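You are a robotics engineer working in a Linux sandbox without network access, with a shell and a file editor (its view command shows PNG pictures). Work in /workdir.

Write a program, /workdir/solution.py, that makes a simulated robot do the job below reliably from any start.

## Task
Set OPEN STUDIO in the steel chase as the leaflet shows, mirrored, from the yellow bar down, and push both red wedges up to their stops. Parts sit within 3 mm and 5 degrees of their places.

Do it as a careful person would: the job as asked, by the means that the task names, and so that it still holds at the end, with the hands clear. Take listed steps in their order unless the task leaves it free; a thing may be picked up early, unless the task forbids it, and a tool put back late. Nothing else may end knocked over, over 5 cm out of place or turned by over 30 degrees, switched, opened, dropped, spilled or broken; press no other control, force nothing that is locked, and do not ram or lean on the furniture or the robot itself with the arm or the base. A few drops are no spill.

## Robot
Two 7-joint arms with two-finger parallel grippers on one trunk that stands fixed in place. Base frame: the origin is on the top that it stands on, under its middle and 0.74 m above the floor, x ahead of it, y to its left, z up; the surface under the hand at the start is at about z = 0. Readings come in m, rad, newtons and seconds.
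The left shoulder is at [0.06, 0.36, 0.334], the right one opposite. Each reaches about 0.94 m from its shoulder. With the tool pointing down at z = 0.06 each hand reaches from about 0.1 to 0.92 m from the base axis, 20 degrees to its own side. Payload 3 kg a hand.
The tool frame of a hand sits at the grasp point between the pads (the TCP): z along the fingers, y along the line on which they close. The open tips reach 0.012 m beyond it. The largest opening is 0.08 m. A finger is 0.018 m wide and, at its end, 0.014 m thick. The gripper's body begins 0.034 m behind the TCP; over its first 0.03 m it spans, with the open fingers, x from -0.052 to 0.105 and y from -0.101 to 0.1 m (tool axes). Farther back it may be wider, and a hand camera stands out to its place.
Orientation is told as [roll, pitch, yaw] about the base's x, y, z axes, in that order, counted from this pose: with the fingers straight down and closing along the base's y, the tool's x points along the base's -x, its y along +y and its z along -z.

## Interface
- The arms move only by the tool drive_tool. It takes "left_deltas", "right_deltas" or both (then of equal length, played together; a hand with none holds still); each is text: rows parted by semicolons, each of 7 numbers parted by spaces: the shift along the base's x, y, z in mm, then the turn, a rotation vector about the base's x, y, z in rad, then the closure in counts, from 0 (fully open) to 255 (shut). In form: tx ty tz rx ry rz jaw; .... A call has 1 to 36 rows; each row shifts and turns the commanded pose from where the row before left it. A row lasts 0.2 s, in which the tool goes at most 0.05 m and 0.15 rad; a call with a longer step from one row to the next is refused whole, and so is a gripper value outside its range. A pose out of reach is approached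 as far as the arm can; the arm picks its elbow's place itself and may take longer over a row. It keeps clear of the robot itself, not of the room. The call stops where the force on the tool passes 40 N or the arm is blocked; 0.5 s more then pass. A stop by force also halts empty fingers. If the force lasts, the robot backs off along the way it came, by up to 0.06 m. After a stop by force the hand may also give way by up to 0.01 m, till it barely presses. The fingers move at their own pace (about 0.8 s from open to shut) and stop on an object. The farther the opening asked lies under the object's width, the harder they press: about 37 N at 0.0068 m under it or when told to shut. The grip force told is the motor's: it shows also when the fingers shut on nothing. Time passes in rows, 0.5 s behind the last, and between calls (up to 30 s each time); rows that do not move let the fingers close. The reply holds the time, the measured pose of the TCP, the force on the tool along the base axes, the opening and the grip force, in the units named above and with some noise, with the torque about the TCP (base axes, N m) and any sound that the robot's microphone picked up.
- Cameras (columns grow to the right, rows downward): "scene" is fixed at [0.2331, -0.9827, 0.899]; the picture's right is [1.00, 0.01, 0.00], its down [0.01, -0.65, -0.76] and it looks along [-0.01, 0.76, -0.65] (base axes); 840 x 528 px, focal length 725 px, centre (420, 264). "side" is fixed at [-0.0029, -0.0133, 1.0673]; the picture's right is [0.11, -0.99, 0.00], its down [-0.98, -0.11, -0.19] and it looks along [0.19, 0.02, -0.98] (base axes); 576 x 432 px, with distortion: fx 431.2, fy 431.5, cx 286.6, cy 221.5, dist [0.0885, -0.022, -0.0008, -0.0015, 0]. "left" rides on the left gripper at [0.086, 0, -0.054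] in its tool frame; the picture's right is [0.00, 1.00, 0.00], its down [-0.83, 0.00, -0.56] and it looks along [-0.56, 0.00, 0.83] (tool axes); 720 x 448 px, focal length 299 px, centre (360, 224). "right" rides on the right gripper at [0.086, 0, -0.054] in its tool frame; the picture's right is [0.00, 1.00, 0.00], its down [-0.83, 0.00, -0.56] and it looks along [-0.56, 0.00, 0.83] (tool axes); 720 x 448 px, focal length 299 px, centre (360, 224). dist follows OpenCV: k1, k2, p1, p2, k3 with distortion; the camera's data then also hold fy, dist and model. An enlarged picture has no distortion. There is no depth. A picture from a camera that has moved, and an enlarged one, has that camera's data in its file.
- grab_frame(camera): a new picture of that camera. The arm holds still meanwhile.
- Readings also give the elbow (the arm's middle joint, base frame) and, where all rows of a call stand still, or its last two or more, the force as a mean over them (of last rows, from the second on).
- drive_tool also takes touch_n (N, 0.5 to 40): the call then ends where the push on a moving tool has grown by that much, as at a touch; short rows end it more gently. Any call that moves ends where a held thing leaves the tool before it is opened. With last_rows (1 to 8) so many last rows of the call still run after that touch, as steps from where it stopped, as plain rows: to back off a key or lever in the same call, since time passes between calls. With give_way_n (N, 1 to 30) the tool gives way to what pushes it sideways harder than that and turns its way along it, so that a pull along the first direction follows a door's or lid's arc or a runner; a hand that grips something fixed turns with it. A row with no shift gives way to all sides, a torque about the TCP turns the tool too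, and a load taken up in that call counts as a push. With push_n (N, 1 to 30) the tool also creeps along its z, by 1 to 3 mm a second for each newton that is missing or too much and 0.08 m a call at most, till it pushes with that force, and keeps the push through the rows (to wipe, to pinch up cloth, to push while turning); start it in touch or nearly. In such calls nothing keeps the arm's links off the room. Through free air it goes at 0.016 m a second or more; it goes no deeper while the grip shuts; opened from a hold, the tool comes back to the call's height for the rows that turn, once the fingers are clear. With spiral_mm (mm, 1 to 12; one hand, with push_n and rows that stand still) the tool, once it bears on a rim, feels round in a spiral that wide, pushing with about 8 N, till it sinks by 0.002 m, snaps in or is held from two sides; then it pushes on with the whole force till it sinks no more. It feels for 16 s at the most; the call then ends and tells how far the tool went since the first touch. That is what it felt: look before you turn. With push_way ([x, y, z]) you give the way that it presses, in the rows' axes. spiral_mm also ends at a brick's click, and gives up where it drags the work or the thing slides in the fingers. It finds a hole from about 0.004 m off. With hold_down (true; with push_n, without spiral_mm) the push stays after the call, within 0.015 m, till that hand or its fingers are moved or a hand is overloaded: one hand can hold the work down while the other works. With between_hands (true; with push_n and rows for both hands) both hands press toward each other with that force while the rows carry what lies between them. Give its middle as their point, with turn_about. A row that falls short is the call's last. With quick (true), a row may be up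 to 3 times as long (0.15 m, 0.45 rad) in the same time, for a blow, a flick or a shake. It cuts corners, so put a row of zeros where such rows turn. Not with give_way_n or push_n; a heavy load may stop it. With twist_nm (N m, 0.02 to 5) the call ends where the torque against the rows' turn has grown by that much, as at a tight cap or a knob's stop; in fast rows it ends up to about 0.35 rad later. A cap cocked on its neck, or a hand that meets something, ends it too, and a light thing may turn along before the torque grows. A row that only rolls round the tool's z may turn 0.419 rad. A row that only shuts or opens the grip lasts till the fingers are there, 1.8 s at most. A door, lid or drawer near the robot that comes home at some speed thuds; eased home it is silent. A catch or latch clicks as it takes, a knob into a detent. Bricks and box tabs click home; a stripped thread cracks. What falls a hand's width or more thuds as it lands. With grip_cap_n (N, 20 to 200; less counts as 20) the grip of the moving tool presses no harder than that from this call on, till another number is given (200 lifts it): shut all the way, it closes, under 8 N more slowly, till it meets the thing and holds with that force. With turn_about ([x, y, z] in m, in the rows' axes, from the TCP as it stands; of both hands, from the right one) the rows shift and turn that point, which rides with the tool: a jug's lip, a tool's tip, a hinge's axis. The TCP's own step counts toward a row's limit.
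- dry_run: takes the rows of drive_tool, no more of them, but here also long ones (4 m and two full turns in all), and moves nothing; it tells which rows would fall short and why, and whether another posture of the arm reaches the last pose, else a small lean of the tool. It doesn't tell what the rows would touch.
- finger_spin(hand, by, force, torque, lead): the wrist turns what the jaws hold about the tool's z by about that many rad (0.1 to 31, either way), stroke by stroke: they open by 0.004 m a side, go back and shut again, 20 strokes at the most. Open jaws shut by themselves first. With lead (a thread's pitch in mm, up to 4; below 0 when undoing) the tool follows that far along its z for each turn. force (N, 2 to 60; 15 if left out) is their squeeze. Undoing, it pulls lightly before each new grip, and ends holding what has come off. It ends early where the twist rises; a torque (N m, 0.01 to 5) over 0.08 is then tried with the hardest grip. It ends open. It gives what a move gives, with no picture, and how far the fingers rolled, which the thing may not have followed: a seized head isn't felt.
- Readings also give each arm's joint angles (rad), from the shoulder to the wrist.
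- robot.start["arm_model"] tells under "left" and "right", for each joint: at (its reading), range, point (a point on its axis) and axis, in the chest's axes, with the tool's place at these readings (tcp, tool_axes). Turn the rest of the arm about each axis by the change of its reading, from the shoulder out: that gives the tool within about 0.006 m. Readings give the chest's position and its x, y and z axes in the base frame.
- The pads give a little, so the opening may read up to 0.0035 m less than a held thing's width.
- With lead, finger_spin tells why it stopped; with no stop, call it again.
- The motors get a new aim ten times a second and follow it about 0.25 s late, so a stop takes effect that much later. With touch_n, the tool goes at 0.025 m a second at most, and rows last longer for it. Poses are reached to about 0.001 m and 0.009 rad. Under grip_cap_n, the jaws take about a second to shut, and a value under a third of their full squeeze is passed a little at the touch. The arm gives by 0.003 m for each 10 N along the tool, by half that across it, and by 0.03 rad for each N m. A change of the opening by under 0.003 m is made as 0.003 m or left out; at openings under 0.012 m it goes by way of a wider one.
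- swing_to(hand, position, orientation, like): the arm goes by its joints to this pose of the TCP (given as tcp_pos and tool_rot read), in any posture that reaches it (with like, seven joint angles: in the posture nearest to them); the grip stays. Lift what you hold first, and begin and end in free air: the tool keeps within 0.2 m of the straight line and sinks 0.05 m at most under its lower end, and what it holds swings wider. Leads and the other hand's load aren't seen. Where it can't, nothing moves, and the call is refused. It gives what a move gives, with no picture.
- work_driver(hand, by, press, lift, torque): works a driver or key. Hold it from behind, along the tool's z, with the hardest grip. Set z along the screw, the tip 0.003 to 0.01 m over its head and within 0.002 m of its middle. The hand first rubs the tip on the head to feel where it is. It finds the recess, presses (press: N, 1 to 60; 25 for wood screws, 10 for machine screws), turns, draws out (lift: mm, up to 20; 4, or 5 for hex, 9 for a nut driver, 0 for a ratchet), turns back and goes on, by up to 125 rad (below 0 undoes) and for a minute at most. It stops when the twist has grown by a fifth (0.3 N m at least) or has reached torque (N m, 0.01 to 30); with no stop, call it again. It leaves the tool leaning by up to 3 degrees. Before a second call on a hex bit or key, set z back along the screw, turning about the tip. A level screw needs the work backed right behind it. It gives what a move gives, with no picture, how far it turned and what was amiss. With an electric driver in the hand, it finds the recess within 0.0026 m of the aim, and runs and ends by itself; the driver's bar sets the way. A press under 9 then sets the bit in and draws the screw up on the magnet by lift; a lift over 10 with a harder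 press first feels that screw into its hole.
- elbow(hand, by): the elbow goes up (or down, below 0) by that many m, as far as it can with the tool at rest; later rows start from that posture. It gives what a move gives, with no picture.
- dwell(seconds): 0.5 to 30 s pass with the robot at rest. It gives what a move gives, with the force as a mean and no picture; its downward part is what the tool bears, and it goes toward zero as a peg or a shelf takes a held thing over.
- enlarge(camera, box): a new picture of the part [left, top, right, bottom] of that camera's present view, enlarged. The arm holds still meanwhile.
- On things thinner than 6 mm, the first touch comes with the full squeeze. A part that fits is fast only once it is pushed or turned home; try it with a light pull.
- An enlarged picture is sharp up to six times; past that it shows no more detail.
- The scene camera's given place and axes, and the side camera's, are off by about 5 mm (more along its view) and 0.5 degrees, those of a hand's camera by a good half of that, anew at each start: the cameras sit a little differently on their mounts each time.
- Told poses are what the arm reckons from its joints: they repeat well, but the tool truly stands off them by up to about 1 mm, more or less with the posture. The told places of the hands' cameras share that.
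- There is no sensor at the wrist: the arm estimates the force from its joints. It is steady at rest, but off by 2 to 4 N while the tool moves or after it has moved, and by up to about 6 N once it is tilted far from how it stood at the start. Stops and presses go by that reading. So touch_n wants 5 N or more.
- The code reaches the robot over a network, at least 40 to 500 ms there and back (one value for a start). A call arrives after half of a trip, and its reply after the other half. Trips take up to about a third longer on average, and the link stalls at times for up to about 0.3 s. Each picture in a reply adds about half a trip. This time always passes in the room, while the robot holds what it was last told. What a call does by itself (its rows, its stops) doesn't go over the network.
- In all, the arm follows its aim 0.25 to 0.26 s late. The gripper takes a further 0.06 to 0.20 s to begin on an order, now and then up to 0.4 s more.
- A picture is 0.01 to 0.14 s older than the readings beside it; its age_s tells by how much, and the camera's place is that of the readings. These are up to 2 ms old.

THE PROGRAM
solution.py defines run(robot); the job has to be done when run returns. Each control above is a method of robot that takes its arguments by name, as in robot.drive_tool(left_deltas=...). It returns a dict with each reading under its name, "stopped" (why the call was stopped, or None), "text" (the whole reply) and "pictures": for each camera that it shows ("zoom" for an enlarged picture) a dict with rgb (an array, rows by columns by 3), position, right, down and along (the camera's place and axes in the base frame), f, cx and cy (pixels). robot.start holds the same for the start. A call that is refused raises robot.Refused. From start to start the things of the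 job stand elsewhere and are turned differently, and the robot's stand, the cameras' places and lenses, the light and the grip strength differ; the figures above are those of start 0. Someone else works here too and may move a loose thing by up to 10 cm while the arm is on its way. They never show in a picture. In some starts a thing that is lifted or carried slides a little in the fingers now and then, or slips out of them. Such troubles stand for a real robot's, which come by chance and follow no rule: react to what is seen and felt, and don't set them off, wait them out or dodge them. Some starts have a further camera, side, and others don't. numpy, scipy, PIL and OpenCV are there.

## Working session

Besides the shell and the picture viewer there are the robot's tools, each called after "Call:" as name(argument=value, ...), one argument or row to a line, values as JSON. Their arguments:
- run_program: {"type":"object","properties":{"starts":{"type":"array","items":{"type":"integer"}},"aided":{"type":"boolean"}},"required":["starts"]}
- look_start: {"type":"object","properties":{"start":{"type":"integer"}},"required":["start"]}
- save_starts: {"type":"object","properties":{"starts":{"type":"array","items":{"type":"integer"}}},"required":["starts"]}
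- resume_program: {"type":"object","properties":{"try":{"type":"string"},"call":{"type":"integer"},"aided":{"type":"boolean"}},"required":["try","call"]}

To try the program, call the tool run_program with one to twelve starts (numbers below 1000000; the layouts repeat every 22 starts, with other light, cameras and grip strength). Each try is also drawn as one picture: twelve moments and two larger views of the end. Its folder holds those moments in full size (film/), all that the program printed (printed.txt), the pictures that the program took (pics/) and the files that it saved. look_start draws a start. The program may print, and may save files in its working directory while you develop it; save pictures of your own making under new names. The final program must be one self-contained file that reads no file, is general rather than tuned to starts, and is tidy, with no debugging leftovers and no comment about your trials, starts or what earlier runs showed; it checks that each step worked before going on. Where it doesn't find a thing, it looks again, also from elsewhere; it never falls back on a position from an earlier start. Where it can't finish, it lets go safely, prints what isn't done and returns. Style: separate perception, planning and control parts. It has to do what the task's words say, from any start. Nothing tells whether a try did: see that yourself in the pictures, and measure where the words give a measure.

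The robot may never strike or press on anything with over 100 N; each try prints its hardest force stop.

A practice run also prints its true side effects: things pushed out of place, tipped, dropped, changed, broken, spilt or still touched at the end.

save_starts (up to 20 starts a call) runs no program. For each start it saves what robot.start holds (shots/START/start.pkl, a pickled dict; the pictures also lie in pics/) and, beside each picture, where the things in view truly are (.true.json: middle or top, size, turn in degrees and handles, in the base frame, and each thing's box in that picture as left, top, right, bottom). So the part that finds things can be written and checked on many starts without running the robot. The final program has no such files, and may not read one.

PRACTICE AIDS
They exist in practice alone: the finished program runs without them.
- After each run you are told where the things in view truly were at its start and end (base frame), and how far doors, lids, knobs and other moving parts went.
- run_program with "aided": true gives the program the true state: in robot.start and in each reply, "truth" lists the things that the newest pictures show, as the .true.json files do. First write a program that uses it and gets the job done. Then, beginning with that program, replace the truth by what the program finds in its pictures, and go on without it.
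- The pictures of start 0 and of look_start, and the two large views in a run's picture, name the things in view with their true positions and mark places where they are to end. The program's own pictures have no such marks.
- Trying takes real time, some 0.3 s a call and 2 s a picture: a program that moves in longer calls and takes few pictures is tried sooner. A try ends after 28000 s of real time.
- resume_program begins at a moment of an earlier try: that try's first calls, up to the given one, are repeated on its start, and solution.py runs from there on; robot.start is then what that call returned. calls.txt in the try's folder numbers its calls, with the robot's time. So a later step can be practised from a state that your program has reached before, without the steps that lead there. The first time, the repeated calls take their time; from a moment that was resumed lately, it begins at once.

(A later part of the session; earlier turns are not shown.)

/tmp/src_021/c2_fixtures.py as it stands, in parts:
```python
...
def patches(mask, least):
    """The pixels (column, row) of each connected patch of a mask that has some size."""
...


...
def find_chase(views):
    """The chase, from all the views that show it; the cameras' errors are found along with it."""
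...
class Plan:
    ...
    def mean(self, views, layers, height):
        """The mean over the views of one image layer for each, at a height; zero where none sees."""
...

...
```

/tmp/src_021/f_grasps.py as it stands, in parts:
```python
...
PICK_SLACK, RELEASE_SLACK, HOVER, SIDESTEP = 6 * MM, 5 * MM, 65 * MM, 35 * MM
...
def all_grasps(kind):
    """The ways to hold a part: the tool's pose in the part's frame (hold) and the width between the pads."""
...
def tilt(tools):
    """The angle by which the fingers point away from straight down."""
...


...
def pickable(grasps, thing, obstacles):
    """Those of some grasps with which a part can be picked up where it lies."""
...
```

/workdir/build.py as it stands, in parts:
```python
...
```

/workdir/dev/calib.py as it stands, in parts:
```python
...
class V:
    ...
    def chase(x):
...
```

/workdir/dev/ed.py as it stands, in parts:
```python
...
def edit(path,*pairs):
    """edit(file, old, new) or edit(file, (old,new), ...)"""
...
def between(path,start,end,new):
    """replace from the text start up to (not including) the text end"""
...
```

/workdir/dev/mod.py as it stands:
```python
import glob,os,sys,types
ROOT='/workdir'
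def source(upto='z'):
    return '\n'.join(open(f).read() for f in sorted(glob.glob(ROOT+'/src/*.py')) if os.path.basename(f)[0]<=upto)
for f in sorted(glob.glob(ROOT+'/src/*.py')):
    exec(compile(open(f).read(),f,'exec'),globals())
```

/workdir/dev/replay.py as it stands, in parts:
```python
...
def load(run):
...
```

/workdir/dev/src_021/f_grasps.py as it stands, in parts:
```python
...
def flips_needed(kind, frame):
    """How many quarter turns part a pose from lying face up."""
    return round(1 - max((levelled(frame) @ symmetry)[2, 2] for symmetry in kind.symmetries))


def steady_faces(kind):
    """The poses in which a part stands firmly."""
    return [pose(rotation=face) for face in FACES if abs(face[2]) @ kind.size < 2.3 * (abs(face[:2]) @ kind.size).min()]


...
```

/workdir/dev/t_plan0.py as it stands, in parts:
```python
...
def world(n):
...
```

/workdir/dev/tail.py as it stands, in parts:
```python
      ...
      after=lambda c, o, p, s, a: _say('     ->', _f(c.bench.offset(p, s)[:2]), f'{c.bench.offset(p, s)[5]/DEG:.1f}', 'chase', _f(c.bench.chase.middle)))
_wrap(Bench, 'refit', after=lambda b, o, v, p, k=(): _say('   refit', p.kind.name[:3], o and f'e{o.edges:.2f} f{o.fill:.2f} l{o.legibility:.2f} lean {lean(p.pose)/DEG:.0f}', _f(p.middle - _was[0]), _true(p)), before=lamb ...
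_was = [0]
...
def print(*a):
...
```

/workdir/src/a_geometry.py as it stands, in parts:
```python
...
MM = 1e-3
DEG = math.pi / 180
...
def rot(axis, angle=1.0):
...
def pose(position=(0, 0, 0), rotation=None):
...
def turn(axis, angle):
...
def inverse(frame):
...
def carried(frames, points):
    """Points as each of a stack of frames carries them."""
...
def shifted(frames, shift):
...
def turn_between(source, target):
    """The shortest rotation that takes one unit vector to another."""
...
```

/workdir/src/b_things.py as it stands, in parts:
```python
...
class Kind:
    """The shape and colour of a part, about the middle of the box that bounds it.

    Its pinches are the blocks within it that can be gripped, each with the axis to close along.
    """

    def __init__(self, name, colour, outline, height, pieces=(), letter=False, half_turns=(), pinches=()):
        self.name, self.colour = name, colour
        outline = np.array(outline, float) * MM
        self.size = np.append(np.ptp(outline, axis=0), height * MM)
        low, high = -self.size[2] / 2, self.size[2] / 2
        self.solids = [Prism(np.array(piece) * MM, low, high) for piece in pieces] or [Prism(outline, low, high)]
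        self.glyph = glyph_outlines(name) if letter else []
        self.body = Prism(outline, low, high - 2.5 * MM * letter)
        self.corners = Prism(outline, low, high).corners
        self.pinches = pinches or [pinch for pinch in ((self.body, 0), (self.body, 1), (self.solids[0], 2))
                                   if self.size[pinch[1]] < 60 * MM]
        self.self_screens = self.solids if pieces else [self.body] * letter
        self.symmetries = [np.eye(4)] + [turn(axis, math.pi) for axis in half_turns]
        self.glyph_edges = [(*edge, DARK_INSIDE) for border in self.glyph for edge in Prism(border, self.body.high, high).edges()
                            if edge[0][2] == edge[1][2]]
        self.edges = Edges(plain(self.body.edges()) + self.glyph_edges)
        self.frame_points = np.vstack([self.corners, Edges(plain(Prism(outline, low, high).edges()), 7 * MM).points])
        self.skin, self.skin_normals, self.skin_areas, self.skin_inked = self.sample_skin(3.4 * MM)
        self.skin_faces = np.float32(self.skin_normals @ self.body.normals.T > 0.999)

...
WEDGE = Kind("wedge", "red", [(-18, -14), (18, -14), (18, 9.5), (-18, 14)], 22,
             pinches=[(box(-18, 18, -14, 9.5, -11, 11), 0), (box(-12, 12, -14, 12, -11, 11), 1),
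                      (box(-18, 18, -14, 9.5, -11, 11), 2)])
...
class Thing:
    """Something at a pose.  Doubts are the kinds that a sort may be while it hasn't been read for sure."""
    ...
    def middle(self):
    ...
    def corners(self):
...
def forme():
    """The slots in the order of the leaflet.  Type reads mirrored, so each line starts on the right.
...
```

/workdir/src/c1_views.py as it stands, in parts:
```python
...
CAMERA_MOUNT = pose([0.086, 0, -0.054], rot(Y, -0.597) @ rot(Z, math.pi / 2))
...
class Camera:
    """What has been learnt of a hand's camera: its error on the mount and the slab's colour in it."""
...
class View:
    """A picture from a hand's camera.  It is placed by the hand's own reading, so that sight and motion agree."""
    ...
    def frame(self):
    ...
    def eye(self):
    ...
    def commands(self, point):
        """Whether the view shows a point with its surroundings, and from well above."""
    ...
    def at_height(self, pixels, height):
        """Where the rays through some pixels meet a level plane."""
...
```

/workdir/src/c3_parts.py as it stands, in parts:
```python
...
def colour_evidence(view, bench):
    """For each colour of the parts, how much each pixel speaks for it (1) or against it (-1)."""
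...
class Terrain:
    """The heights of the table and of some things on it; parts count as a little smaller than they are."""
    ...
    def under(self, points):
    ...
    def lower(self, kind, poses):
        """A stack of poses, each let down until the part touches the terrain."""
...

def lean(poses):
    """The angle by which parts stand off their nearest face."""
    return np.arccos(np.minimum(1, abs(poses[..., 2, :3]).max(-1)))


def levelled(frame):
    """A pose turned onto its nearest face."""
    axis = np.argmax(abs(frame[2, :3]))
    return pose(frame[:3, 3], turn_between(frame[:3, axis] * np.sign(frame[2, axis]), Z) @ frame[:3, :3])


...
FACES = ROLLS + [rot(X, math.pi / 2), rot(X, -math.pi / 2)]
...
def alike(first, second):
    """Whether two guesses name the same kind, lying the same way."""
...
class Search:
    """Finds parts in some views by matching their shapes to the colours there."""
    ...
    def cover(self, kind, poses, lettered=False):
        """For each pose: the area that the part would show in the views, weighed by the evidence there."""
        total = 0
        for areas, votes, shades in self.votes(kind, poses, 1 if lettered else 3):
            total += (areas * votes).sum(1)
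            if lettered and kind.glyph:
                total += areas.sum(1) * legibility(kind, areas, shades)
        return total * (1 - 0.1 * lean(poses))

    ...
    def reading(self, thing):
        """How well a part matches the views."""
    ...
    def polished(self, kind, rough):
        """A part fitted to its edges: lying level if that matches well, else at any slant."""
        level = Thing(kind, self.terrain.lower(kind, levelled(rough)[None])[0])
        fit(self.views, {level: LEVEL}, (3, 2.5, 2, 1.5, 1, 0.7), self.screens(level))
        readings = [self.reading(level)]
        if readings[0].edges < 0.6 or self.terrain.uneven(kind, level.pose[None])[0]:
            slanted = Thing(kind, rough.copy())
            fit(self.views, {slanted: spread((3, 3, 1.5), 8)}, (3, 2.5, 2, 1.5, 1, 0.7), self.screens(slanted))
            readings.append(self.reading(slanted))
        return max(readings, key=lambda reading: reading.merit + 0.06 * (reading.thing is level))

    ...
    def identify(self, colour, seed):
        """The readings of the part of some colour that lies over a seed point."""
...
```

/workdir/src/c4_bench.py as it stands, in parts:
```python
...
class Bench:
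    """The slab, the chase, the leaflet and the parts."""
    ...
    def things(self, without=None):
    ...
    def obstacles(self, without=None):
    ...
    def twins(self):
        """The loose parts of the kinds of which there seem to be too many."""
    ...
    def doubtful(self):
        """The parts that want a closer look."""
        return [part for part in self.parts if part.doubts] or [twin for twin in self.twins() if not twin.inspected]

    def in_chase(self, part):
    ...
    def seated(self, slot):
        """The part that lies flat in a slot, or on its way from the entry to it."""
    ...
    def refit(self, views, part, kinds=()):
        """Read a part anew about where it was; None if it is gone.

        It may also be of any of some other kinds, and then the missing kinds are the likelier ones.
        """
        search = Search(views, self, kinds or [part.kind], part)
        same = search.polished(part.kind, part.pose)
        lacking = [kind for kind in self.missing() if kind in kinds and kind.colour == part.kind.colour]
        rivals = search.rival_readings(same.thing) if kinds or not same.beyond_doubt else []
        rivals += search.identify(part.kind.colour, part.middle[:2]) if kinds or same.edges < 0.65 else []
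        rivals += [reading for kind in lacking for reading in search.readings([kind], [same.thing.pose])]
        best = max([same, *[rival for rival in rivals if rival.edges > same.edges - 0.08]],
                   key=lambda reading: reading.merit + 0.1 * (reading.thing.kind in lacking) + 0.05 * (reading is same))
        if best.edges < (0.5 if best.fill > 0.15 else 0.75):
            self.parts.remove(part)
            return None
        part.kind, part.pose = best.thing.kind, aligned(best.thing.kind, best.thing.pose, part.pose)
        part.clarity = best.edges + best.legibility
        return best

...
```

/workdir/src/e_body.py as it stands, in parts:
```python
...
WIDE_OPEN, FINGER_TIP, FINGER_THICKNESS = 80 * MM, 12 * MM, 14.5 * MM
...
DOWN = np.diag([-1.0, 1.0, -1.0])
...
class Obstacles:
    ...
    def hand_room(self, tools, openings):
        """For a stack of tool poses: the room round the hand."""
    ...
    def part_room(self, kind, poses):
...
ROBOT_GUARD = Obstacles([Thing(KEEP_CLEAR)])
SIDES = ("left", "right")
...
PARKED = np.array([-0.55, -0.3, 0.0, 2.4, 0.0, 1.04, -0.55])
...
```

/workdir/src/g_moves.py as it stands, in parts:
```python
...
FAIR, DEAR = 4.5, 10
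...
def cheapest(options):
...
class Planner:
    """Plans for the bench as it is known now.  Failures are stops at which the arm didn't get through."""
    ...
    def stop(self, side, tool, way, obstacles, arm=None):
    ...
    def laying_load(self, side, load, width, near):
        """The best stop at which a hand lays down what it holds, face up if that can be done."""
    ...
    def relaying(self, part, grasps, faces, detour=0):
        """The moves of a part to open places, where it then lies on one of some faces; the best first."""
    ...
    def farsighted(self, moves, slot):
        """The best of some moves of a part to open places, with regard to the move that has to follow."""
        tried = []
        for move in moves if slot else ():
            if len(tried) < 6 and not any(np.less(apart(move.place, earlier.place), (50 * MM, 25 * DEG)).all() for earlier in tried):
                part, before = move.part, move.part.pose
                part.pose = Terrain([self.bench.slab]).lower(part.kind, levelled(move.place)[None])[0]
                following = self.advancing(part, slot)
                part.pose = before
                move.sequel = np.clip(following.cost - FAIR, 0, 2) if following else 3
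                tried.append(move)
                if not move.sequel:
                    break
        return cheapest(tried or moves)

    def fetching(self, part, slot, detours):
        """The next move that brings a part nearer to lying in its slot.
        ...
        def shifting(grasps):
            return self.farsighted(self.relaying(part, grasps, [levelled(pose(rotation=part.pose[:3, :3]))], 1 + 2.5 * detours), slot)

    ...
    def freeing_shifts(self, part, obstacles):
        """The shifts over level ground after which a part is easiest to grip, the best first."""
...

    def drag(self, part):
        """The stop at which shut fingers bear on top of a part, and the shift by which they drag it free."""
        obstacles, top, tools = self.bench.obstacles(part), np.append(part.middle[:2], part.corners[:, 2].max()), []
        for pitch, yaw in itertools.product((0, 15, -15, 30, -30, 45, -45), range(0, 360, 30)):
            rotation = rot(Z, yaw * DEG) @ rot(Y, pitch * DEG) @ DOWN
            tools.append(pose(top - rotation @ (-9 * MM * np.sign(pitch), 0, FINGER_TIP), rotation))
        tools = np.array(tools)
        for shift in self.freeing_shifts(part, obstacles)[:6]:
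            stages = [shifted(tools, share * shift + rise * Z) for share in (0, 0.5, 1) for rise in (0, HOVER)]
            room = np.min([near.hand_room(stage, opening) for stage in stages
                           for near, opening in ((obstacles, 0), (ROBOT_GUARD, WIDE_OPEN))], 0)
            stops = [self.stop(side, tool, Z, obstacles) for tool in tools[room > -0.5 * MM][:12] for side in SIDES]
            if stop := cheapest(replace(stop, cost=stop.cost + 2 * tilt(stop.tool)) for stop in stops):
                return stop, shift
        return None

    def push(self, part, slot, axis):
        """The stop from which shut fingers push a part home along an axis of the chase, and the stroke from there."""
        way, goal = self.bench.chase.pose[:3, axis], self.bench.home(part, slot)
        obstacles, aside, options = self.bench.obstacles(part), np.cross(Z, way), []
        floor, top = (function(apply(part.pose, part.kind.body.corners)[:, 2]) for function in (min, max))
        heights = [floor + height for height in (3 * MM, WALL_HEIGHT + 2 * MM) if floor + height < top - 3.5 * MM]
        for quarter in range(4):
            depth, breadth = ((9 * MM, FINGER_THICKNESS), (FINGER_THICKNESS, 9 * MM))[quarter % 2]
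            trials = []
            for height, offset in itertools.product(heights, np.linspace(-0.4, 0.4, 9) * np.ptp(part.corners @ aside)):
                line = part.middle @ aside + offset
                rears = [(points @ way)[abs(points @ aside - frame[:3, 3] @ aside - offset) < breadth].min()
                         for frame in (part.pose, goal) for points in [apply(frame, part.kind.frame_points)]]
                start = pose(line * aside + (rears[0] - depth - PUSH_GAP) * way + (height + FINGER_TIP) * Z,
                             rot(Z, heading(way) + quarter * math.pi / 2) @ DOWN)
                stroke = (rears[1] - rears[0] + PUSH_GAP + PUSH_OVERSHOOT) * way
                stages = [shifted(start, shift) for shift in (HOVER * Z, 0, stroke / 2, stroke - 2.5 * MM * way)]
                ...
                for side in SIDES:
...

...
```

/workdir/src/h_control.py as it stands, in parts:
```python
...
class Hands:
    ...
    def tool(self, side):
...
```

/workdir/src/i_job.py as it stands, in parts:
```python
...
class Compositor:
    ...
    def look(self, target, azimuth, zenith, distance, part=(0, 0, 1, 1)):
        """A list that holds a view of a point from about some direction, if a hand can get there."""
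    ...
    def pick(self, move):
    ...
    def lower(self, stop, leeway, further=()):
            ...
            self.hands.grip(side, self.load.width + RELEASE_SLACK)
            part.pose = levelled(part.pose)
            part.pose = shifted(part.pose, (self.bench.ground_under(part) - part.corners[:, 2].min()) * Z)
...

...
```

```bash
cd /workdir && cat > dev/plainrun.py <<'E'
"""views of a run of the final build, from its pics folder"""
import sys,json,glob; sys.path.insert(0,'/workdir/dev')
from mod import *
def numbers(run): return sorted(int(os.path.basename(f)[:-9]) for f in glob.glob(f'/workdir/runs/{run}/pics/*_zoom.png'))
def picture(run,n):
    d=json.load(open(f'/workdir/runs/{run}/pics/{n:03d}_zoom.json')); d['rgb']=cv2.imread(f'/workdir/runs/{run}/pics/{n:03d}_zoom.png')[...,::-1].copy(); return d
def view(run,n,cam,opening=0.08):
    p=picture(run,n); axes=Rotation.from_matrix(np.column_stack([p['right'],p['down'],p['along']])).as_matrix()
    R=axes@CAMERA_MOUNT[:3,:3].T
    return View(p,cam,np.array(p['position'])-R@CAMERA_MOUNT[:3,3],opening)
def setup(run):
    cams={s:Camera() for s in SIDES}; N=numbers(run)
    views=[view(run,n,cams[s]) for n,s in zip(N,SIDES*4+('left','left','right','right'))]
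    bench=Bench(find_chase(views[:8]),views[:8]); bench=Bench(find_chase(views),views)
    for v in views[:8]: v.evidence=colour_evidence(v,bench)
    return cams,bench,views
E
cat > dev/t_wedge.py <<'E'
from plainrun import *
run='022_start109'; cams,bench,views=setup(run)
print(bench.chase.middle)
def desc(r): return f"m{r.merit:.2f} e{r.edges:.2f} f{r.fill:.2f} up{np.round(r.thing.pose[2,:3],2)} x{np.round(r.thing.pose[:2,0],1)} {np.round(r.thing.middle*1000)}"
def show(tag,vs,seed):
    S=Search(vs,bench,[WEDGE]); R=sorted(S.identify('red',np.array(seed)),key=lambda r:-r.merit); seen=[]
    print(tag)
    for r in R:
        if not any(alike(r.thing,s.thing) for s in seen) and len(seen)<3: seen.append(r); print('    ',desc(r))
show('scan',[v for v in views[:8] if v.commands(np.array([.486,-.156,.012]))],(.486,-.156))
show(633,[view(run,633,cams['right'])],(.486,-.156))
for n,s,o in ((646,'right',.041),(661,'right',.041),(665,'right',.08),(668,'right',.08),(681,'right',.041),(699,'left',.08),(702,'left',.08),(955,'left',.08),(991,'right',.041)):
    v=view(run,n,cams[s],o); ev=colour_evidence(v,bench)['red']; pts=[v.at_height(p,.025)[:,:2].mean(0) for p in patches(ev>0.5,200)]
    pts=[p for p in pts if p[1]<0.06]
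    show(n,[v],pts[0])
E
cd dev && OMP_NUM_THREADS=1 python3 t_wedge.py
```

```text
[0.29520627 0.15983461 0.01566866]
scan
     m4.08 e0.72 f0.76 up[0. 1. 0.] x[-0.4  0.9] [ 486. -156.   14.]
     m4.07 e0.72 f0.76 up[-0. -1.  0.] x[ 0.4 -0.9] [ 485. -156.   14.]
     m4.05 e0.76 f0.79 up[-0.  1. -0.] x[ 0.4 -0.9] [ 487. -157.   14.]
633
     m3.63 e0.96 f0.93 up[0. 1. 0.] x[-0.4  0.9] [ 486. -155.   14.]
     m3.62 e0.96 f0.92 up[ 0. -1. -0.] x[-0.4  0.9] [ 486. -155.   14.]
     m3.62 e0.95 f0.93 up[ 0.  1. -0.] x[ 0.4 -0.9] [ 486. -156.   14.]
646
     m3.76 e0.92 f0.93 up[-0.  0. -1.] x[-0.7 -0.7] [342.   3.  22.]
     m3.63 e0.82 f0.90 up[-0.  0.  1.] x[0.7 0.7] [342.   3.  22.]
     m3.58 e0.74 f0.90 up[-0.  0. -1.] x[0.7 0.7] [343.   1.  22.]
661
     m3.65 e0.97 f1.00 up[-0. -1.  0.] x[1. 0.] [322.  18.  25.]
     m3.65 e0.97 f1.00 up[ 0. -1. -0.] x[-1. -0.] [322.  18.  25.]
     m3.64 e0.96 f1.00 up[0. 1. 0.] x[1. 0.] [322.  18.  25.]
665
     m3.63 e0.80 f0.95 up[-0.  1.  0.] x[1. 0.] [322.  17.  25.]
     m3.63 e0.80 f0.95 up[ 0.12 -0.08  0.99] x[-1. -0.] [320.  14.  24.]
     m3.56 e0.72 f0.98 up[ 0.11  0.07 -0.99] x[-1. -0.] [320.  15.  23.]
668
     m3.67 e0.99 f1.00 up[-0.  1.  0.] x[1. 0.] [322.  18.  25.]
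     m3.66 e0.97 f1.00 up[ 0.  1. -0.] x[-1. -0.] [322.  18.  25.]
     m3.64 e0.96 f0.99 up[ 0. -1. -0.] x[-1. -0.] [322.  18.  25.]
681
     m3.83 e0.99 f1.00 up[-0.  0. -1.] x[-0.9 -0.5] [323.   2.  22.]
     m3.69 e0.87 f0.96 up[ 0. -0.  1.] x[0.9 0.5] [323.   2.  22.]
     m3.63 e0.80 f0.95 up[-0.  0.  1.] x[-0.8 -0.6] [323.  -1.  22.]
699
     m3.64 e0.81 f0.95 up[ 0.1  -0.08  0.99] x[-1. -0.] [303.  17.  25.]
     m3.61 e0.78 f0.95 up[0. 1. 0.] x[ 1. -0.] [304.  20.  25.]
     m3.55 e0.71 f0.95 up[ 0.11  0.08 -0.99] x[-1. -0.] [303.  20.  24.]
702
     m3.63 e0.80 f0.94 up[0. 1. 0.] x[ 1. -0.] [301.  18.  25.]
     m3.62 e0.79 f0.96 up[-0. -1.  0.] x[ 1.  -0.1] [301.  16.  25.]
     m3.56 e0.75 f0.95 up[-0.   -0.12  0.99] x[ 1.  -0.1] [301.  19.  24.]
955
     m3.62 e0.80 f0.94 up[ 0.14 -0.08  0.99] x[-1.  0.] [283.  16.  24.]
     m3.61 e0.77 f0.96 up[0. 1. 0.] x[ 1. -0.] [285.  19.  25.]
     m3.55 e0.71 f0.97 up[ 0.1   0.08 -0.99] x[-1. -0.] [283.  18.  24.]
991
     m3.64 e0.96 f1.00 up[0. 1. 0.] x[1. 0.] [282.  18.  25.]
     m3.64 e0.95 f1.00 up[0. 1. 0.] x[-1. -0.] [281.  18.  25.]
     m3.61 e0.93 f1.00 up[-0. -1.  0.] x[1. 0.] [282.  18.  25.]
```

```bash
cd /workdir && python3 - <<'E'
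import sys; sys.path.insert(0,'dev')
from ed import *
edit('b_things',('''    Its pinches are the blocks within it that can be gripped, each with the axis to close along.
''','''    Its pinches are the blocks within it that can be gripped, each with the axis to close along.
    Its soles are the normals of the faces on which it can lie.
'''),('''        self.self_screens = self.solids if pieces else [self.body] * letter
''','''        self.soles = np.vstack([np.eye(3), -np.eye(3)]) if pieces else self.body.normals
        self.self_screens = self.solids if pieces else [self.body] * letter
'''))
edit('c3_parts',('''def lean(poses):''','def lean(kind, poses):'),
('''np.minimum(1, abs(poses[..., 2, :3]).max(-1))''','''np.minimum(1, (-poses[..., 2, :3] @ kind.soles.T).max(-1))'''),
('''def levelled(frame):
    """A pose turned onto its nearest face."""
    axis = np.argmax(abs(frame[2, :3]))
    return pose(frame[:3, 3], turn_between(frame[:3, axis] * np.sign(frame[2, axis]), Z) @ frame[:3, :3])
''','''def levelled(kind, frame):
    """The pose of a part, turned onto its nearest face."""
    sole = frame[:3, :3] @ kind.soles[np.argmin(kind.soles @ frame[2, :3])]
    return pose(frame[:3, 3], turn_between(sole, -Z) @ frame[:3, :3])
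'''),('lean(poses))','lean(kind, poses))'),('levelled(rough)','levelled(kind, rough)'))
edit('f_grasps',('(levelled(frame) @ symmetry)','(levelled(kind, frame) @ symmetry)'),
('''    return [pose(rotation=face) for face in FACES if abs(face[2]) @ kind.size < 2.3 * (abs(face[:2]) @ kind.size).min()]''',
'''    return [levelled(kind, pose(rotation=face)) for face in FACES if abs(face[2]) @ kind.size < 2.3 * (abs(face[:2]) @ kind.size).min()]'''))
edit('g_moves',('levelled(move.place)','levelled(part.kind, move.place)'),
('''            return self.farsighted(self.relaying(part, grasps, [levelled(pose(rotation=part.pose[:3, :3]))], 1 + 2.5 * detours), slot)''',
'''            face = levelled(part.kind, pose(rotation=part.pose[:3, :3]))
            return self.farsighted(self.relaying(part, grasps, [face], 1 + 2.5 * detours), slot)'''))
edit('i_job','levelled(part.pose)','levelled(part.kind, part.pose)')
edit('c4_bench',('''        """The parts that want a closer look."""
        return [part for part in self.parts if part.doubts] or [twin for twin in self.twins() if not twin.inspected]
''','''        """The parts that want a closer look.  From above, a wedge on its side looks the same either way up."""
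        tipped = [part for part in self.parts if part.kind is WEDGE and abs(part.pose[2, 2]) < 0.7]
        return [part for part in self.parts if part.doubts] or [part for part in (*self.twins(), *tipped) if not part.inspected]
'''),('''        best = max([same, *[rival for rival in rivals if rival.edges > same.edges - 0.08]],
                   key=lambda reading: reading.merit + 0.1 * (reading.thing.kind in lacking) + 0.05 * (reading is same))
''','''        trust = 0.1 if part.inspected else 0.05
        best = max([same, *[rival for rival in rivals if rival.edges > same.edges - 0.08]],
                   key=lambda reading: reading.merit + 0.1 * (reading.thing.kind in lacking) + trust * (reading is same))
'''))
E
sed -i 's/lean(p.pose)/lean(p.kind, p.pose)/' dev/tail.py; grep -ln "levelled(\|lean(" dev/*.py; cd dev && OMP_NUM_THREADS=1 python3 t_wedge.py
```

```text
dev/final_022.py
dev/t_dims.py
dev/t_plan0.py
dev/t_slide.py
dev/tail.py
[0.29520627 0.15983461 0.01566866]
scan
     m4.26 e0.89 f0.79 up[-0.12 -0.99  0.  ] x[ 0.4 -0.9] [ 486. -156.   12.]
     m4.07 e0.71 f0.76 up[0. 1. 0.] x[-0.4  0.9] [ 486. -156.   14.]
     m4.05 e0.76 f0.79 up[-0.  1. -0.] x[ 0.4 -0.9] [ 487. -157.   14.]
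633
     m3.64 e0.99 f0.84 up[-0.12 -0.99  0.  ] x[ 0.4 -0.9] [ 485. -154.   12.]
     m3.63 e0.96 f0.88 up[-0.12 -0.99 -0.  ] x[-0.4  0.9] [ 486. -157.   12.]
     m3.62 e0.95 f0.93 up[ 0.  1. -0.] x[ 0.4 -0.9] [ 486. -156.   14.]
646
     m3.76 e0.92 f0.93 up[-0.  0. -1.] x[-0.7 -0.7] [342.   3.  22.]
     m3.63 e0.82 f0.90 up[-0.  0.  1.] x[0.7 0.7] [342.   3.  22.]
     m3.58 e0.74 f0.90 up[-0.  0. -1.] x[0.7 0.7] [343.   1.  22.]
661
     m3.67 e0.96 f0.98 up[-0.12 -0.99 -0.  ] x[1. 0.] [321.  18.  23.]
     m3.66 e0.97 f0.97 up[-0.12 -0.99 -0.  ] x[-1. -0.] [323.  18.  23.]
     m3.65 e0.96 f1.00 up[0. 1. 0.] x[1. 0.] [322.  18.  25.]
665
     m3.85 e0.99 f0.98 up[-0.12 -0.99 -0.  ] x[1. 0.] [320.  17.  23.]
     m3.66 e0.86 f0.94 up[ 0.11 -0.99  0.  ] x[-1. -0.] [320.  17.  23.]
     m3.63 e0.80 f0.95 up[-0.  1.  0.] x[1. 0.] [322.  17.  25.]
668
     m3.69 e0.99 f0.96 up[-0.12 -0.99 -0.  ] x[1. 0.] [320.  18.  23.]
     m3.67 e0.97 f0.97 up[-0.12 -0.99  0.  ] x[-1. -0.] [323.  18.  23.]
     m3.67 e0.99 f1.00 up[-0.  1.  0.] x[1. 0.] [322.  18.  25.]
681
     m3.83 e0.99 f1.00 up[-0.  0. -1.] x[-0.9 -0.5] [323.   2.  22.]
     m3.69 e0.87 f0.96 up[ 0. -0.  1.] x[0.9 0.5] [323.   2.  22.]
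     m3.63 e0.80 f0.95 up[-0.  0.  1.] x[-0.8 -0.6] [323.  -1.  22.]
699
     m3.84 e0.98 f0.97 up[-0.12 -0.99 -0.  ] x[ 1. -0.] [303.  19.  23.]
     m3.66 e0.85 f0.94 up[ 0.1 -1.   0. ] x[-1. -0.] [303.  19.  23.]
     m3.64 e0.81 f0.95 up[ 0.1  -0.08  0.99] x[-1. -0.] [303.  17.  25.]
702
     m3.81 e0.98 f1.00 up[-0.12 -0.99  0.  ] x[ 1. -0.] [299.  18.  23.]
     m3.64 e0.81 f0.95 up[-0.  1. -0.] x[ 1. -0.] [301.  18.  25.]
     m3.58 e0.77 f0.94 up[ 0.08 -1.    0.01] x[-1.  0.] [300.  16.  25.]
955
     m3.81 e0.96 f0.95 up[-0.12 -0.99 -0.  ] x[ 1. -0.] [283.  18.  23.]
     m3.66 e0.86 f0.94 up[ 0.1  -0.99  0.  ] x[-1. -0.] [283.  18.  23.]
     m3.61 e0.78 f0.97 up[ 0.15 -0.08  0.99] x[-1.  0.] [283.  14.  23.]
991
     m3.67 e0.96 f0.98 up[-0.12 -0.99 -0.  ] x[1. 0.] [281.  18.  23.]
     m3.65 e0.95 f0.97 up[-0.12 -0.99 -0.  ] x[-1. -0.] [283.  18.  23.]
     m3.64 e0.96 f1.00 up[0. 1. 0.] x[1. 0.] [282.  18.  25.]
```

```bash
cd /workdir/dev && grep -n "levelled(\|lean(" t_plan0.py t_slide.py; cat t_plan0.py; cat hard.py | head -60
```

```text
t_plan0.py:54:            m.part.pose=Terrain([b.slab]).lower(m.part.kind,levelled(m.part.pose)[None])[0]
t_slide.py:14:        e=lambda g:((v.tool@g.pose)[:3,3]-t['centre'])@Rt*1000; ti=lambda g:round(np.degrees(lean(v.tool@g.pose)))
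import sys; sys.path.insert(0,'/workdir/dev')
from data import *
KINDS={k.name:k for k in ALL_KINDS}
def world(n):
    F=pickle.load(open(f'/workdir/dev/found{n}.pkl','rb')); b=Bench.__new__(Bench)
    b.chase,b.slab,b.leaflets=Thing(CHASE,F['chase']),Thing(SLAB,F['slab']),[Thing(LEAFLET,l) for l in F['leaflets']]
    b.parts=[Thing(KINDS[k],p) for k,p in F['parts']]
    for t in truth(n):
        f=min(b.parts,key=lambda f:math.dist(f.middle,t['centre'])); k=kind_of(t['name'])
        if f.kind is not k: f.kind=k; f.pose=Terrain([b.slab]).lower(k,f.pose[None])[0]
    return b
def play(n,verbose=False):
    b=world(n); joints={s:PARKED.copy() for s in SIDES}; out=[]; slots=forme(); T0=time.time(); worst=0
    def go(stop,load=None,without=None,other_joints=PARKED):
        if other_joints is PARKED and abs(joints[other(stop.side)]-PARKED).max()>0.2:
            r=Arm(other(stop.side),joints[other(stop.side)],joints[stop.side]).route(PARKED,(b.obstacles(),WIDE_OPEN,None))
            if r is None: out.append('NOPARK')
            joints[other(stop.side)]=PARKED.copy()
        r=Arm(stop.side,joints[stop.side],other_joints).route(stop.joints,(b.obstacles(without),0.05 if load else WIDE_OPEN,load))
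        joints[stop.side]=stop.joints
        return '!NOROUTE' if r is None else '' if len(r)==1 else f'v{len(r)-1}'
    for slot in slots:
        detours=0
        for k in range(6):
            P=Planner(b,joints,[]); t0=time.time()
            cands=[p for p in b.parts if p.kind is slot.kind and not b.in_chase(p)]
            m=cheapest(P.fetching(p,slot,detours) for p in sorted(cands,key=lambda p:flips_needed(p.kind,p.pose))[:1])
            if not m and cands and (d:=P.drag(cands[0])):
                out.append(f'DRAG{d[0].side[0]}{d[0].cost:.1f}t{tilt(d[0].tool)/DEG:.0f}{(d[1]*1000).round()}'+go(d[0])); cands[0].pose=shifted(cands[0].pose,d[1]); continue
            if not m: out.append(f'{slot.kind.name[:3]}:!NONE'); b.parts.remove(cands[0]) if cands else 0; b.parts.append(Thing(slot.kind,b.chase.pose@slot.home)); break
            dt=time.time()-t0; worst=max(worst,dt); load=Thing(m.part.kind,inverse(m.grasp['hold'])); detours+=bool(m.detour)
            r=go(m.pick)+go(m.put,load,m.part)
            tag=f"{slot.kind.name[:3]}:{'set' if m.slot else 'rel' if m.relay else 'det' if m.detour else 'lay'}{m.pick.side[0]}{m.cost:.1f}t{tilt(m.pick.tool)/DEG:.0f}/{tilt(m.put.tool)/DEG:.0f}{r}"
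            if verbose: print(tag,f'{dt:.1f}s',(m.grasp['hold'][:3,3]*1000).round(1),m.grasp['width'],m.pick.joints,m.put.joints)
            if not m.slot or m.cost>4.5 or '!' in r: out.append(tag)
            m.part.pose=m.put.tool@load.pose
            if m.relay:
                load=Thing(m.part.kind,inverse(m.relay.grasp['hold'])); out.append(go(m.relay.pick,other_joints=m.put.joints,without=m.part))
                t=link_frames(m.put.side,m.put.joints)[-1,0]@pose(-2*HOVER*Z); Q=postures(m.put.side,t); joints[m.put.side]=Q[(abs(Q-m.put.joints)@EFFORT).argmin()]
                b.parts.remove(m.part); st=Planner(b,joints,[]).laying_load(m.relay.pick.side,load,m.relay.grasp['width'],m.part.middle); b.parts.append(m.part)
                out.append(go(st,load,m.part)); m.part.pose=st.tool@load.pose
            if m.slot:
                if len(slot.path)>1: m.part.pose=aligned(slot.kind,b.chase.pose@slot.path[-1],m.part.pose)
                off=b.offset(m.part,slot); ax=np.argmin(off[:2])
                if off[ax]<-0.001:
                    t0=time.time(); p=Planner(b,joints,[]).push(m.part,slot,ax)
                    if not p: out.append(f'{slot.kind.name[:3]}:!NOPUSH')
                    else:
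                        r=go(p[0]); l=inverse(m.part.pose)@p[0].tool
                        if verbose: print('   push',f'{time.time()-t0:.1f}s',p[0].side,round(p[0].cost,1),(l[:3,3]*1000).round(1),l[:3,1].round(0),r)
                        if '!' in r: out.append('push'+r)
                m.part.pose=b.chase.pose@slot.home
                break
            m.part.pose=Terrain([b.slab]).lower(m.part.kind,levelled(m.part.pose)[None])[0]
    return f'{n} {time.time()-T0:.0f}s/{worst:.0f} '+' '.join(out)
if __name__=='__main__':
    ns=[int(a) for a in sys.argv[1:]] or range(22)
    if len(ns)==1: print(play(ns[0],True))
    else:
        import multiprocessing as mp
        with mp.Pool(2) as p:
            for r in p.imap(play,ns): print(r,flush=True)
import sys,json,glob,pickle; sys.path.insert(0,'/workdir/dev')
from mod import *
np.set_printoptions(precision=2,suppress=True,linewidth=200)
DOWN=np.diag([-1,1,-1.])
def truth(s):
    th={}
    for f in glob.glob(f'/workdir/shots/{s}/pics/*.true.json'):
        for t in json.load(open(f))['things']: th[(t['name'],tuple(t['centre']))]=t
    return list(th.values())
def cands(c,yaw,lift=0.0):
    out=[]
    for k in range(4):
        for tilt in np.arange(-50,51,10):
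            R=rot(Z,yaw+k*np.pi/2)@rot(Y,tilt*DEG)@DOWN
            T=pose([c[0],c[1],c[2]+0.006],R)
            if apply(T,PALM)[:,2].min()<c[2]-0.008: continue
            T=shifted(T,lift*Z)
            Q=postures('left',T,36)
            if not len(Q): continue
            cl=own_clearance('left',Q)
            m=np.minimum(Q-JOINT_LOW,JOINT_HIGH-Q).min(1)
            low=posed_balls(link_frames('left',Q),{**MIDDLE_LINKS,5:LOWER_LINKS[5]}); low=(low[...,2]-low[...,3]).min(1)
            sc=np.minimum.reduce([cl,m*0.25,low-0.04]); i=sc.argmax()
            out.append((sc[i],k,tilt,cl[i],m[i],Q[i],T))
    return sorted(out,key=lambda o:-o[0])
if __name__=='__main__':
  for s in range(22):
    for t in truth(s):
        c=t['centre']; r=np.hypot(c[0]-.06,c[1]-.36)
        if r<0.17:
            o=cands(c,t['yaw']*DEG)
            print(s,t['name'][7:8],c,'r %.3f'%r,t['tilt'],'|',' '.join(f'k{x[1]} t{x[2]} {x[0]*1000:.0f}' for x in o[:3]),o[0][5] if o else '')
```

```bash
cd /workdir/dev && sed -i 's/levelled(m.part.pose)/levelled(m.part.kind,m.part.pose)/' t_plan0.py && sed -i 's/lean(v.tool@g.pose)/lean(g.kind,v.tool@g.pose)/' t_slide.py && cat > t_dropped.py <<'E'
"""planning stress: the part for slot k lies on a random face at a random place (often in or next to the chase)"""
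from t_plan0 import *
def case(seed):
    rnd=np.random.default_rng(seed); n=int(rnd.integers(22)); b=world(n); slots=forme(); k=int(rnd.integers(len(slots))) if seed%3 else int(rnd.integers(14,16))
    for slot in slots[:k]:
        p=next(p for p in b.parts if p.kind is slot.kind and not b.in_chase(p)); p.pose=b.chase.pose@slot.home
    slot=slots[k]; part=next(p for p in b.parts if p.kind is slot.kind and not b.in_chase(p))
    faces=[f for f in FACES if abs(f[2])@part.kind.size<60*MM]; T=Terrain(b.things(part))
    for _ in range(300):
        face=levelled(part.kind,pose(rotation=faces[rnd.integers(len(faces))]))
        xy=b.chase.middle[:2]+rnd.normal(size=2)*(0.08,0.1) if seed%2 else np.array([rnd.uniform(0.1,0.5),b.chase.middle[1]+rnd.uniform(-.42,.42)])
        P=T.lower(part.kind,(pose([*xy,0],rot(Z,rnd.uniform(0,7)))@face)[None])[0]
        pts=carried(P[None],part.kind.frame_points); low=pts[0,:,2].min(); sup=pts[0][(pts[0,:,2]-T.under(pts)[0]<0.003)]
        if low<0.045 and len(sup)>2 and b.obstacles(part).part_room(part.kind,shifted(P,3*MM*Z)[None])[0]>0 and cv2.pointPolygonTest(cv2.convexHull(np.float32(sup[:,:2]*1000)),tuple(np.float32(P[:2,3]*1000)),True)>1: break
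    part.pose=P; joints={s:PARKED.copy() for s in SIDES}
    head=f"{seed} L{n} k{k} {part.kind.name[:3]} at{np.round((P[:3,3]-[0,b.chase.middle[1],0])*1000).astype(int)} up{np.round(P[2,:3]).astype(int)}: "; out=[]; detours=drags=0; t0=time.time()
    for step in range(7):
        if b.seated(slot): break
        Pl=Planner(b,joints,[]); m=Pl.fetching(part,slot,detours)
        if (not m or m.cost>DEAR*(1+drags)) and (d:=Pl.drag(part)):
            out.append('drag'); drags+=1; part.pose=shifted(part.pose,d[1]); continue
        if not m: out.append('!NONE'); break
        detours+=bool(m.detour); out.append(f"{'set' if m.slot else 'rel' if m.relay else 'det' if m.detour else 'lay'}{m.cost:.0f}")
        load=Thing(part.kind,inverse(m.grasp['hold'])); part.pose=m.place
        if m.slot: break
        if m.relay:
            load=Thing(part.kind,inverse(m.relay.grasp['hold'])); b.parts.remove(part); st=Planner(b,{m.relay.pick.side:m.relay.pick.joints,m.put.side:PARKED},[]).laying_load(m.relay.pick.side,load,m.relay.grasp['width'],part.middle); b.parts.append(part)
            if not st: out.append('!NOPLACE'); break
            part.pose=st.tool@load.pose
        part.pose=Terrain([b.slab]).lower(part.kind,levelled(part.kind,part.pose)[None])[0]
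    else: out.append('!LOOP')
    return head+' '.join(out)+f' {time.time()-t0:.0f}s'
if __name__=='__main__':
    import multiprocessing as mp
    seeds=range(int(sys.argv[1]),int(sys.argv[2])) if sys.argv[1]!='-l' else map(int,sys.argv[2:])
    with mp.Pool(2) as p:
        for r in p.imap(case,seeds): print(r,flush=True)
E
OMP_NUM_THREADS=1 timeout 560 python3 t_dropped.py 0 160 > /tmp/dropped.txt; wc -l /tmp/dropped.txt; grep -c "set" /tmp/dropped.txt; grep "!" /tmp/dropped.txt; awk 'NF>13' /tmp/dropped.txt | grep -v "!" | grep -E "(lay|det|drag|rel).*(lay|det|drag|rel).*(lay|det|drag|rel)" | head -20
```

```text
160 /tmp/dropped.txt
158
11 L2 k2 P at[148 157  25] up[0 1 0]: !NONE 2s
22 L16 k5 spa at[135 129  11] up[1 0 0]: !NONE 2s
14 L3 k13 foo at[319 220  20] up[ 0  0 -1]: det2 lay4 lay4 set3 23s
60 L3 k14 wed at[122 412  11] up[ 0  0 -1]: det7 lay2 lay3 set2 11s
104 L15 k13 foo at[ 186 -315   19] up[ 0  0 -1]: det4 lay4 lay4 set3 27s
```

```bash
cd /workdir/dev && cat > /tmp/q.py <<'E'
import sys; sys.path.insert(0,'/workdir/dev')
import t_dropped as D
from t_dropped import *
old=Planner.drag
def drag(self,part):
    ob=self.bench.obstacles(part); print('part',part.kind.name,part.middle.round(3),'dist base',math.dist(part.middle[:2],(0.06,0.36)), 'slab',self.bench.slab.middle.round(3))
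    print('near',[(p.kind.name,p.middle.round(3)) for p in self.bench.parts if p is not part and math.dist(p.middle,part.middle)<0.1])
    print('pickable',len(pickable(all_grasps(part.kind),part,ob)),'shifts',[(s*1000).round() for s in self.freeing_shifts(part,ob)[:6]])
    return old(self,part)
Planner.drag=drag
for s in (11,22): print(case(s))
E
OMP_NUM_THREADS=1 python3 /tmp/q.py
```

```text
part P [0.15 0.32 0.03] dist base 0.09781068212053795 slab [0.32 0.16 0.01]
near [('T', array([0.2 , 0.29, 0.02]))]
pickable 0 shifts [array([ -0., -75.,   0.]), array([-38., -65.,   0.])]
11 L2 k2 P at[148 157  25] up[0 1 0]: !NONE 2s
part spacing block [0.14 0.29 0.01] dist base 0.10387561294172548 slab [0.32 0.16 0.01]
near [('I', array([0.18, 0.3 , 0.02]))]
pickable 0 shifts [array([ -0., -75.,   0.]), array([-38., -65.,   0.]), array([ -0., -50.,   0.]), array([-25., -43.,   0.]), array([ 13., -22.,   0.]), array([-13., -22.,   0.])]
22 L16 k5 spa at[135 129  11] up[1 0 0]: !NONE 2s
```

```bash
cd /workdir && python3 - <<'E'
import sys; sys.path.insert(0,'dev')
from ed import *
between('g_moves','    def drag(self, part):','    def push(self, part, slot, axis):','''    def drag(self, part):
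        """The stop at which shut fingers bear on top of a part, and the shift by which they drag it free.

        They bear on its middle, or towards one end if they can't get there.
        """
        obstacles, top = self.bench.obstacles(part), np.append(part.middle[:2], part.corners[:, 2].max())
        length = part.pose[:3, np.argmax(part.kind.size)] * part.kind.size.max() * (1, 1, 0)
        fingertips = np.array([pose(rotation=rot(Z, yaw * DEG) @ rot(Y, pitch * DEG) @ DOWN) @ pose((9 * MM * np.sign(pitch), 0, -FINGER_TIP))
                               for pitch in (0, 15, -15, 30, -30, 45, -45) for yaw in range(0, 360, 30)])
        shifts = self.freeing_shifts(part, obstacles)[:6]
        for offset, shift in itertools.product((0, -0.35, 0.35), shifts):
            tools = shifted(fingertips, top + offset * length)
            stages = [shifted(tools, share * shift + rise * Z) for share in (0, 0.5, 1) for rise in (0, HOVER)]
            room = np.min([near.hand_room(stage, opening) for stage in stages
                           for near, opening in ((obstacles, 0), (ROBOT_GUARD, WIDE_OPEN))], 0)
            stops = [self.stop(side, tool, Z, obstacles) for tool in tools[room > -0.5 * MM][:12] for side in SIDES]
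            if stop := cheapest(replace(stop, cost=stop.cost + 2 * tilt(stop.tool)) for stop in stops):
                return stop, shift
        return None

''')
edit('g_moves','''        fingertips = np.array([pose(rotation=rot(Z, yaw * DEG) @ rot(Y, pitch * DEG) @ DOWN) @ pose((9 * MM * np.sign(pitch), 0, -FINGER_TIP))
''','''        fingertips = np.array([turn(Z, yaw * DEG) @ pose(rotation=rot(Y, pitch * DEG) @ DOWN) @ pose((9 * MM * np.sign(pitch), 0, -FINGER_TIP))
''')
edit('g_moves','''        fingertips = np.array([turn(Z, yaw * DEG) @ pose(rotation=rot(Y, pitch * DEG) @ DOWN) @ pose((9 * MM * np.sign(pitch), 0, -FINGER_TIP))
                               for pitch in (0, 15, -15, 30, -30, 45, -45) for yaw in range(0, 360, 30)])
''','''        fingertips = np.array([pose(rotation=rot(Z, yaw) @ rot(Y, pitch) @ DOWN) @ pose((9 * MM * np.sign(pitch), 0, -FINGER_TIP))
                               for pitch in np.radians([0, 15, -15, 30, -30, 45, -45]) for yaw in np.arange(12) * 30 * DEG])
''')
E
cd dev && OMP_NUM_THREADS=1 python3 t_dropped.py -l 11 22; OMP_NUM_THREADS=1 timeout 540 python3 t_dropped.py 160 340 > /tmp/dropped2.txt; wc -l /tmp/dropped2.txt; grep "!\|drag" /tmp/dropped2.txt
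```

```text
11 L2 k2 P at[148 157  25] up[0 1 0]: !NONE 2s
22 L16 k5 spa at[135 129  11] up[1 0 0]: !NONE 2s
180 /tmp/dropped2.txt
325 L0 k7 S at[154 279  12] up[ 0  0 -1]: !NONE 1s
```

```bash
cd /workdir/dev && cat > /tmp/q.py <<'E'
import sys; sys.path.insert(0,'/workdir/dev')
from t_dropped import *
old=Planner.drag
def drag(self,part):
    obstacles=ob=self.bench.obstacles(part); print('part',part.kind.name,(part.middle*1000).round(),'dist base',round(math.dist(part.middle[:2],(0.067,0.354)),3), 'corners',sorted({round(math.dist(c[:2],(0.067,0.354))*1000) for c in part.corners}))
    print('near',[(p.kind.name,(p.middle*1000).round()) for p in self.bench.parts if p is not part and math.dist(p.middle,part.middle)<0.1])
    shifts=self.freeing_shifts(part,ob)[:6]; print('pickable',len(pickable(all_grasps(part.kind),part,ob)),'shifts',[(s*1000).round() for s in shifts])
    top=np.append(part.middle[:2], part.corners[:, 2].max())
    length = part.pose[:3, np.argmax(part.kind.size)] * part.kind.size.max() * (1, 1, 0)
    fingertips = np.array([pose(rotation=rot(Z, yaw) @ rot(Y, pitch) @ DOWN) @ pose((9 * MM * np.sign(pitch), 0, -FINGER_TIP))
                               for pitch in np.radians([0, 15, -15, 30, -30, 45, -45,60,-60]) for yaw in np.arange(24) * 15 * DEG])
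    for offset in (0,-.35,.35):
        tools=shifted(fingertips,top+offset*length)
        a,b=ob.hand_room(tools,0),ROBOT_GUARD.hand_room(tools,WIDE_OPEN); i=np.argmax(np.minimum(a,b)); b0=ROBOT_GUARD.hand_room(tools,0)
        print(offset,'best',round(a[i]*1000,1),round(b[i]*1000,1),'tilt',round(tilt(tools[i])/DEG),'shut guard',round(np.minimum(a,b0).max()*1000,1))
    return old(self,part)
Planner.drag=drag
for s in (11,22,325): print(case(s))
E
OMP_NUM_THREADS=1 python3 /tmp/q.py
```

```text
part P [148. 316.  25.] dist base 0.089 corners [72, 90, 91, 106]
near [('T', array([196., 293.,  24.]))]
pickable 0 shifts [array([ -0., -75.,   0.]), array([-38., -65.,   0.])]
0 best 5.1 -10.1 tilt 60 shut guard -16.2
-0.35 best 5.1 -10.1 tilt 60 shut guard -16.2
0.35 best 5.1 -10.1 tilt 60 shut guard -16.2
11 L2 k2 P at[148 157  25] up[0 1 0]: !NONE 3s
part spacing block [135. 289.  11.] dist base 0.095 corners [71, 85, 110, 119]
near [('I', array([183., 297.,  23.]))]
pickable 0 shifts [array([ -0., -75.,   0.]), array([-38., -65.,   0.]), array([ -0., -50.,   0.]), array([-25., -43.,   0.]), array([ 13., -22.,   0.]), array([-13., -22.,   0.])]
0 best -5.2 -2.2 tilt 60 shut guard -8.9
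-0.35 best -1.6 -10.4 tilt 60 shut guard -12.8
0.35 best 0.3 3.4 tilt 60 shut guard 0.3
22 L16 k5 spa at[135 129  11] up[1 0 0]: !NONE 3s
part S [154. 339.  12.] dist base 0.089 corners [71, 87, 99, 111]
near [('T', array([155., 269.,  14.])), ('L', array([225., 320.,  24.]))]
pickable 0 shifts []
0 best -8.6 -9.9 tilt 45 shut guard -11.1
-0.35 best -1.3 -4.0 tilt 30 shut guard -9.6
0.35 best -3.9 -10.6 tilt 60 shut guard -13.8
325 L0 k7 S at[154 279  12] up[ 0  0 -1]: !NONE 2s
```

```bash
cd /workdir && python3 - <<'E'
import sys; sys.path.insert(0,'dev')
from ed import *
old=open('dev/final_022.py').read(); i=old.index('    def drag(self, part):\n        """The stop at which'); j=old.index('    def push(self, part, slot, axis):',i)
between('g_moves','    def drag(self, part):','    def push(self, part, slot, axis):',old[i:j])
E
python3 build.py final; diff dev/final_022.py solution.py | grep -c '^>'; cd dev; OMP_NUM_THREADS=1 timeout 570 python3 t_detect.py 2>&1 | cut -c1-220
```

```text
2522 lines
21
0 26s ?2 BAD T->P? e1.8 t90/90 dy54; BAD wedge->wedge e2.0 t21/158 dy-7
1 27s ?2 
2 24s ?0 
3 25s ?1 
4 24s ?0 
5 23s ?1 BAD wedge->wedge e2.8 t0/180 dy-7
6 29s ?0 
7 26s ?2 
8 22s ?1 
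9 21s ?1 
10 20s ?2 BAD T->E? e2.3 t90/90 dy16
11 17s ?1 BAD U->H? e0.6 t90/90 dy-171
12 19s ?0 
13 19s ?0 
14 18s ?0 
15 19s ?1 
16 18s ?1 BAD U->H? e0.5 t90/90 dy-171
17 19s ?2 
18 24s ?2 BAD S->U? e0.5 t90/90 dy-29; BAD T->P? e1.9 t90/90 dy-119
19 24s ?0 
20 27s ?1 
21 20s ?1 BAD O->N? e0.9 t90/90 dy32
```

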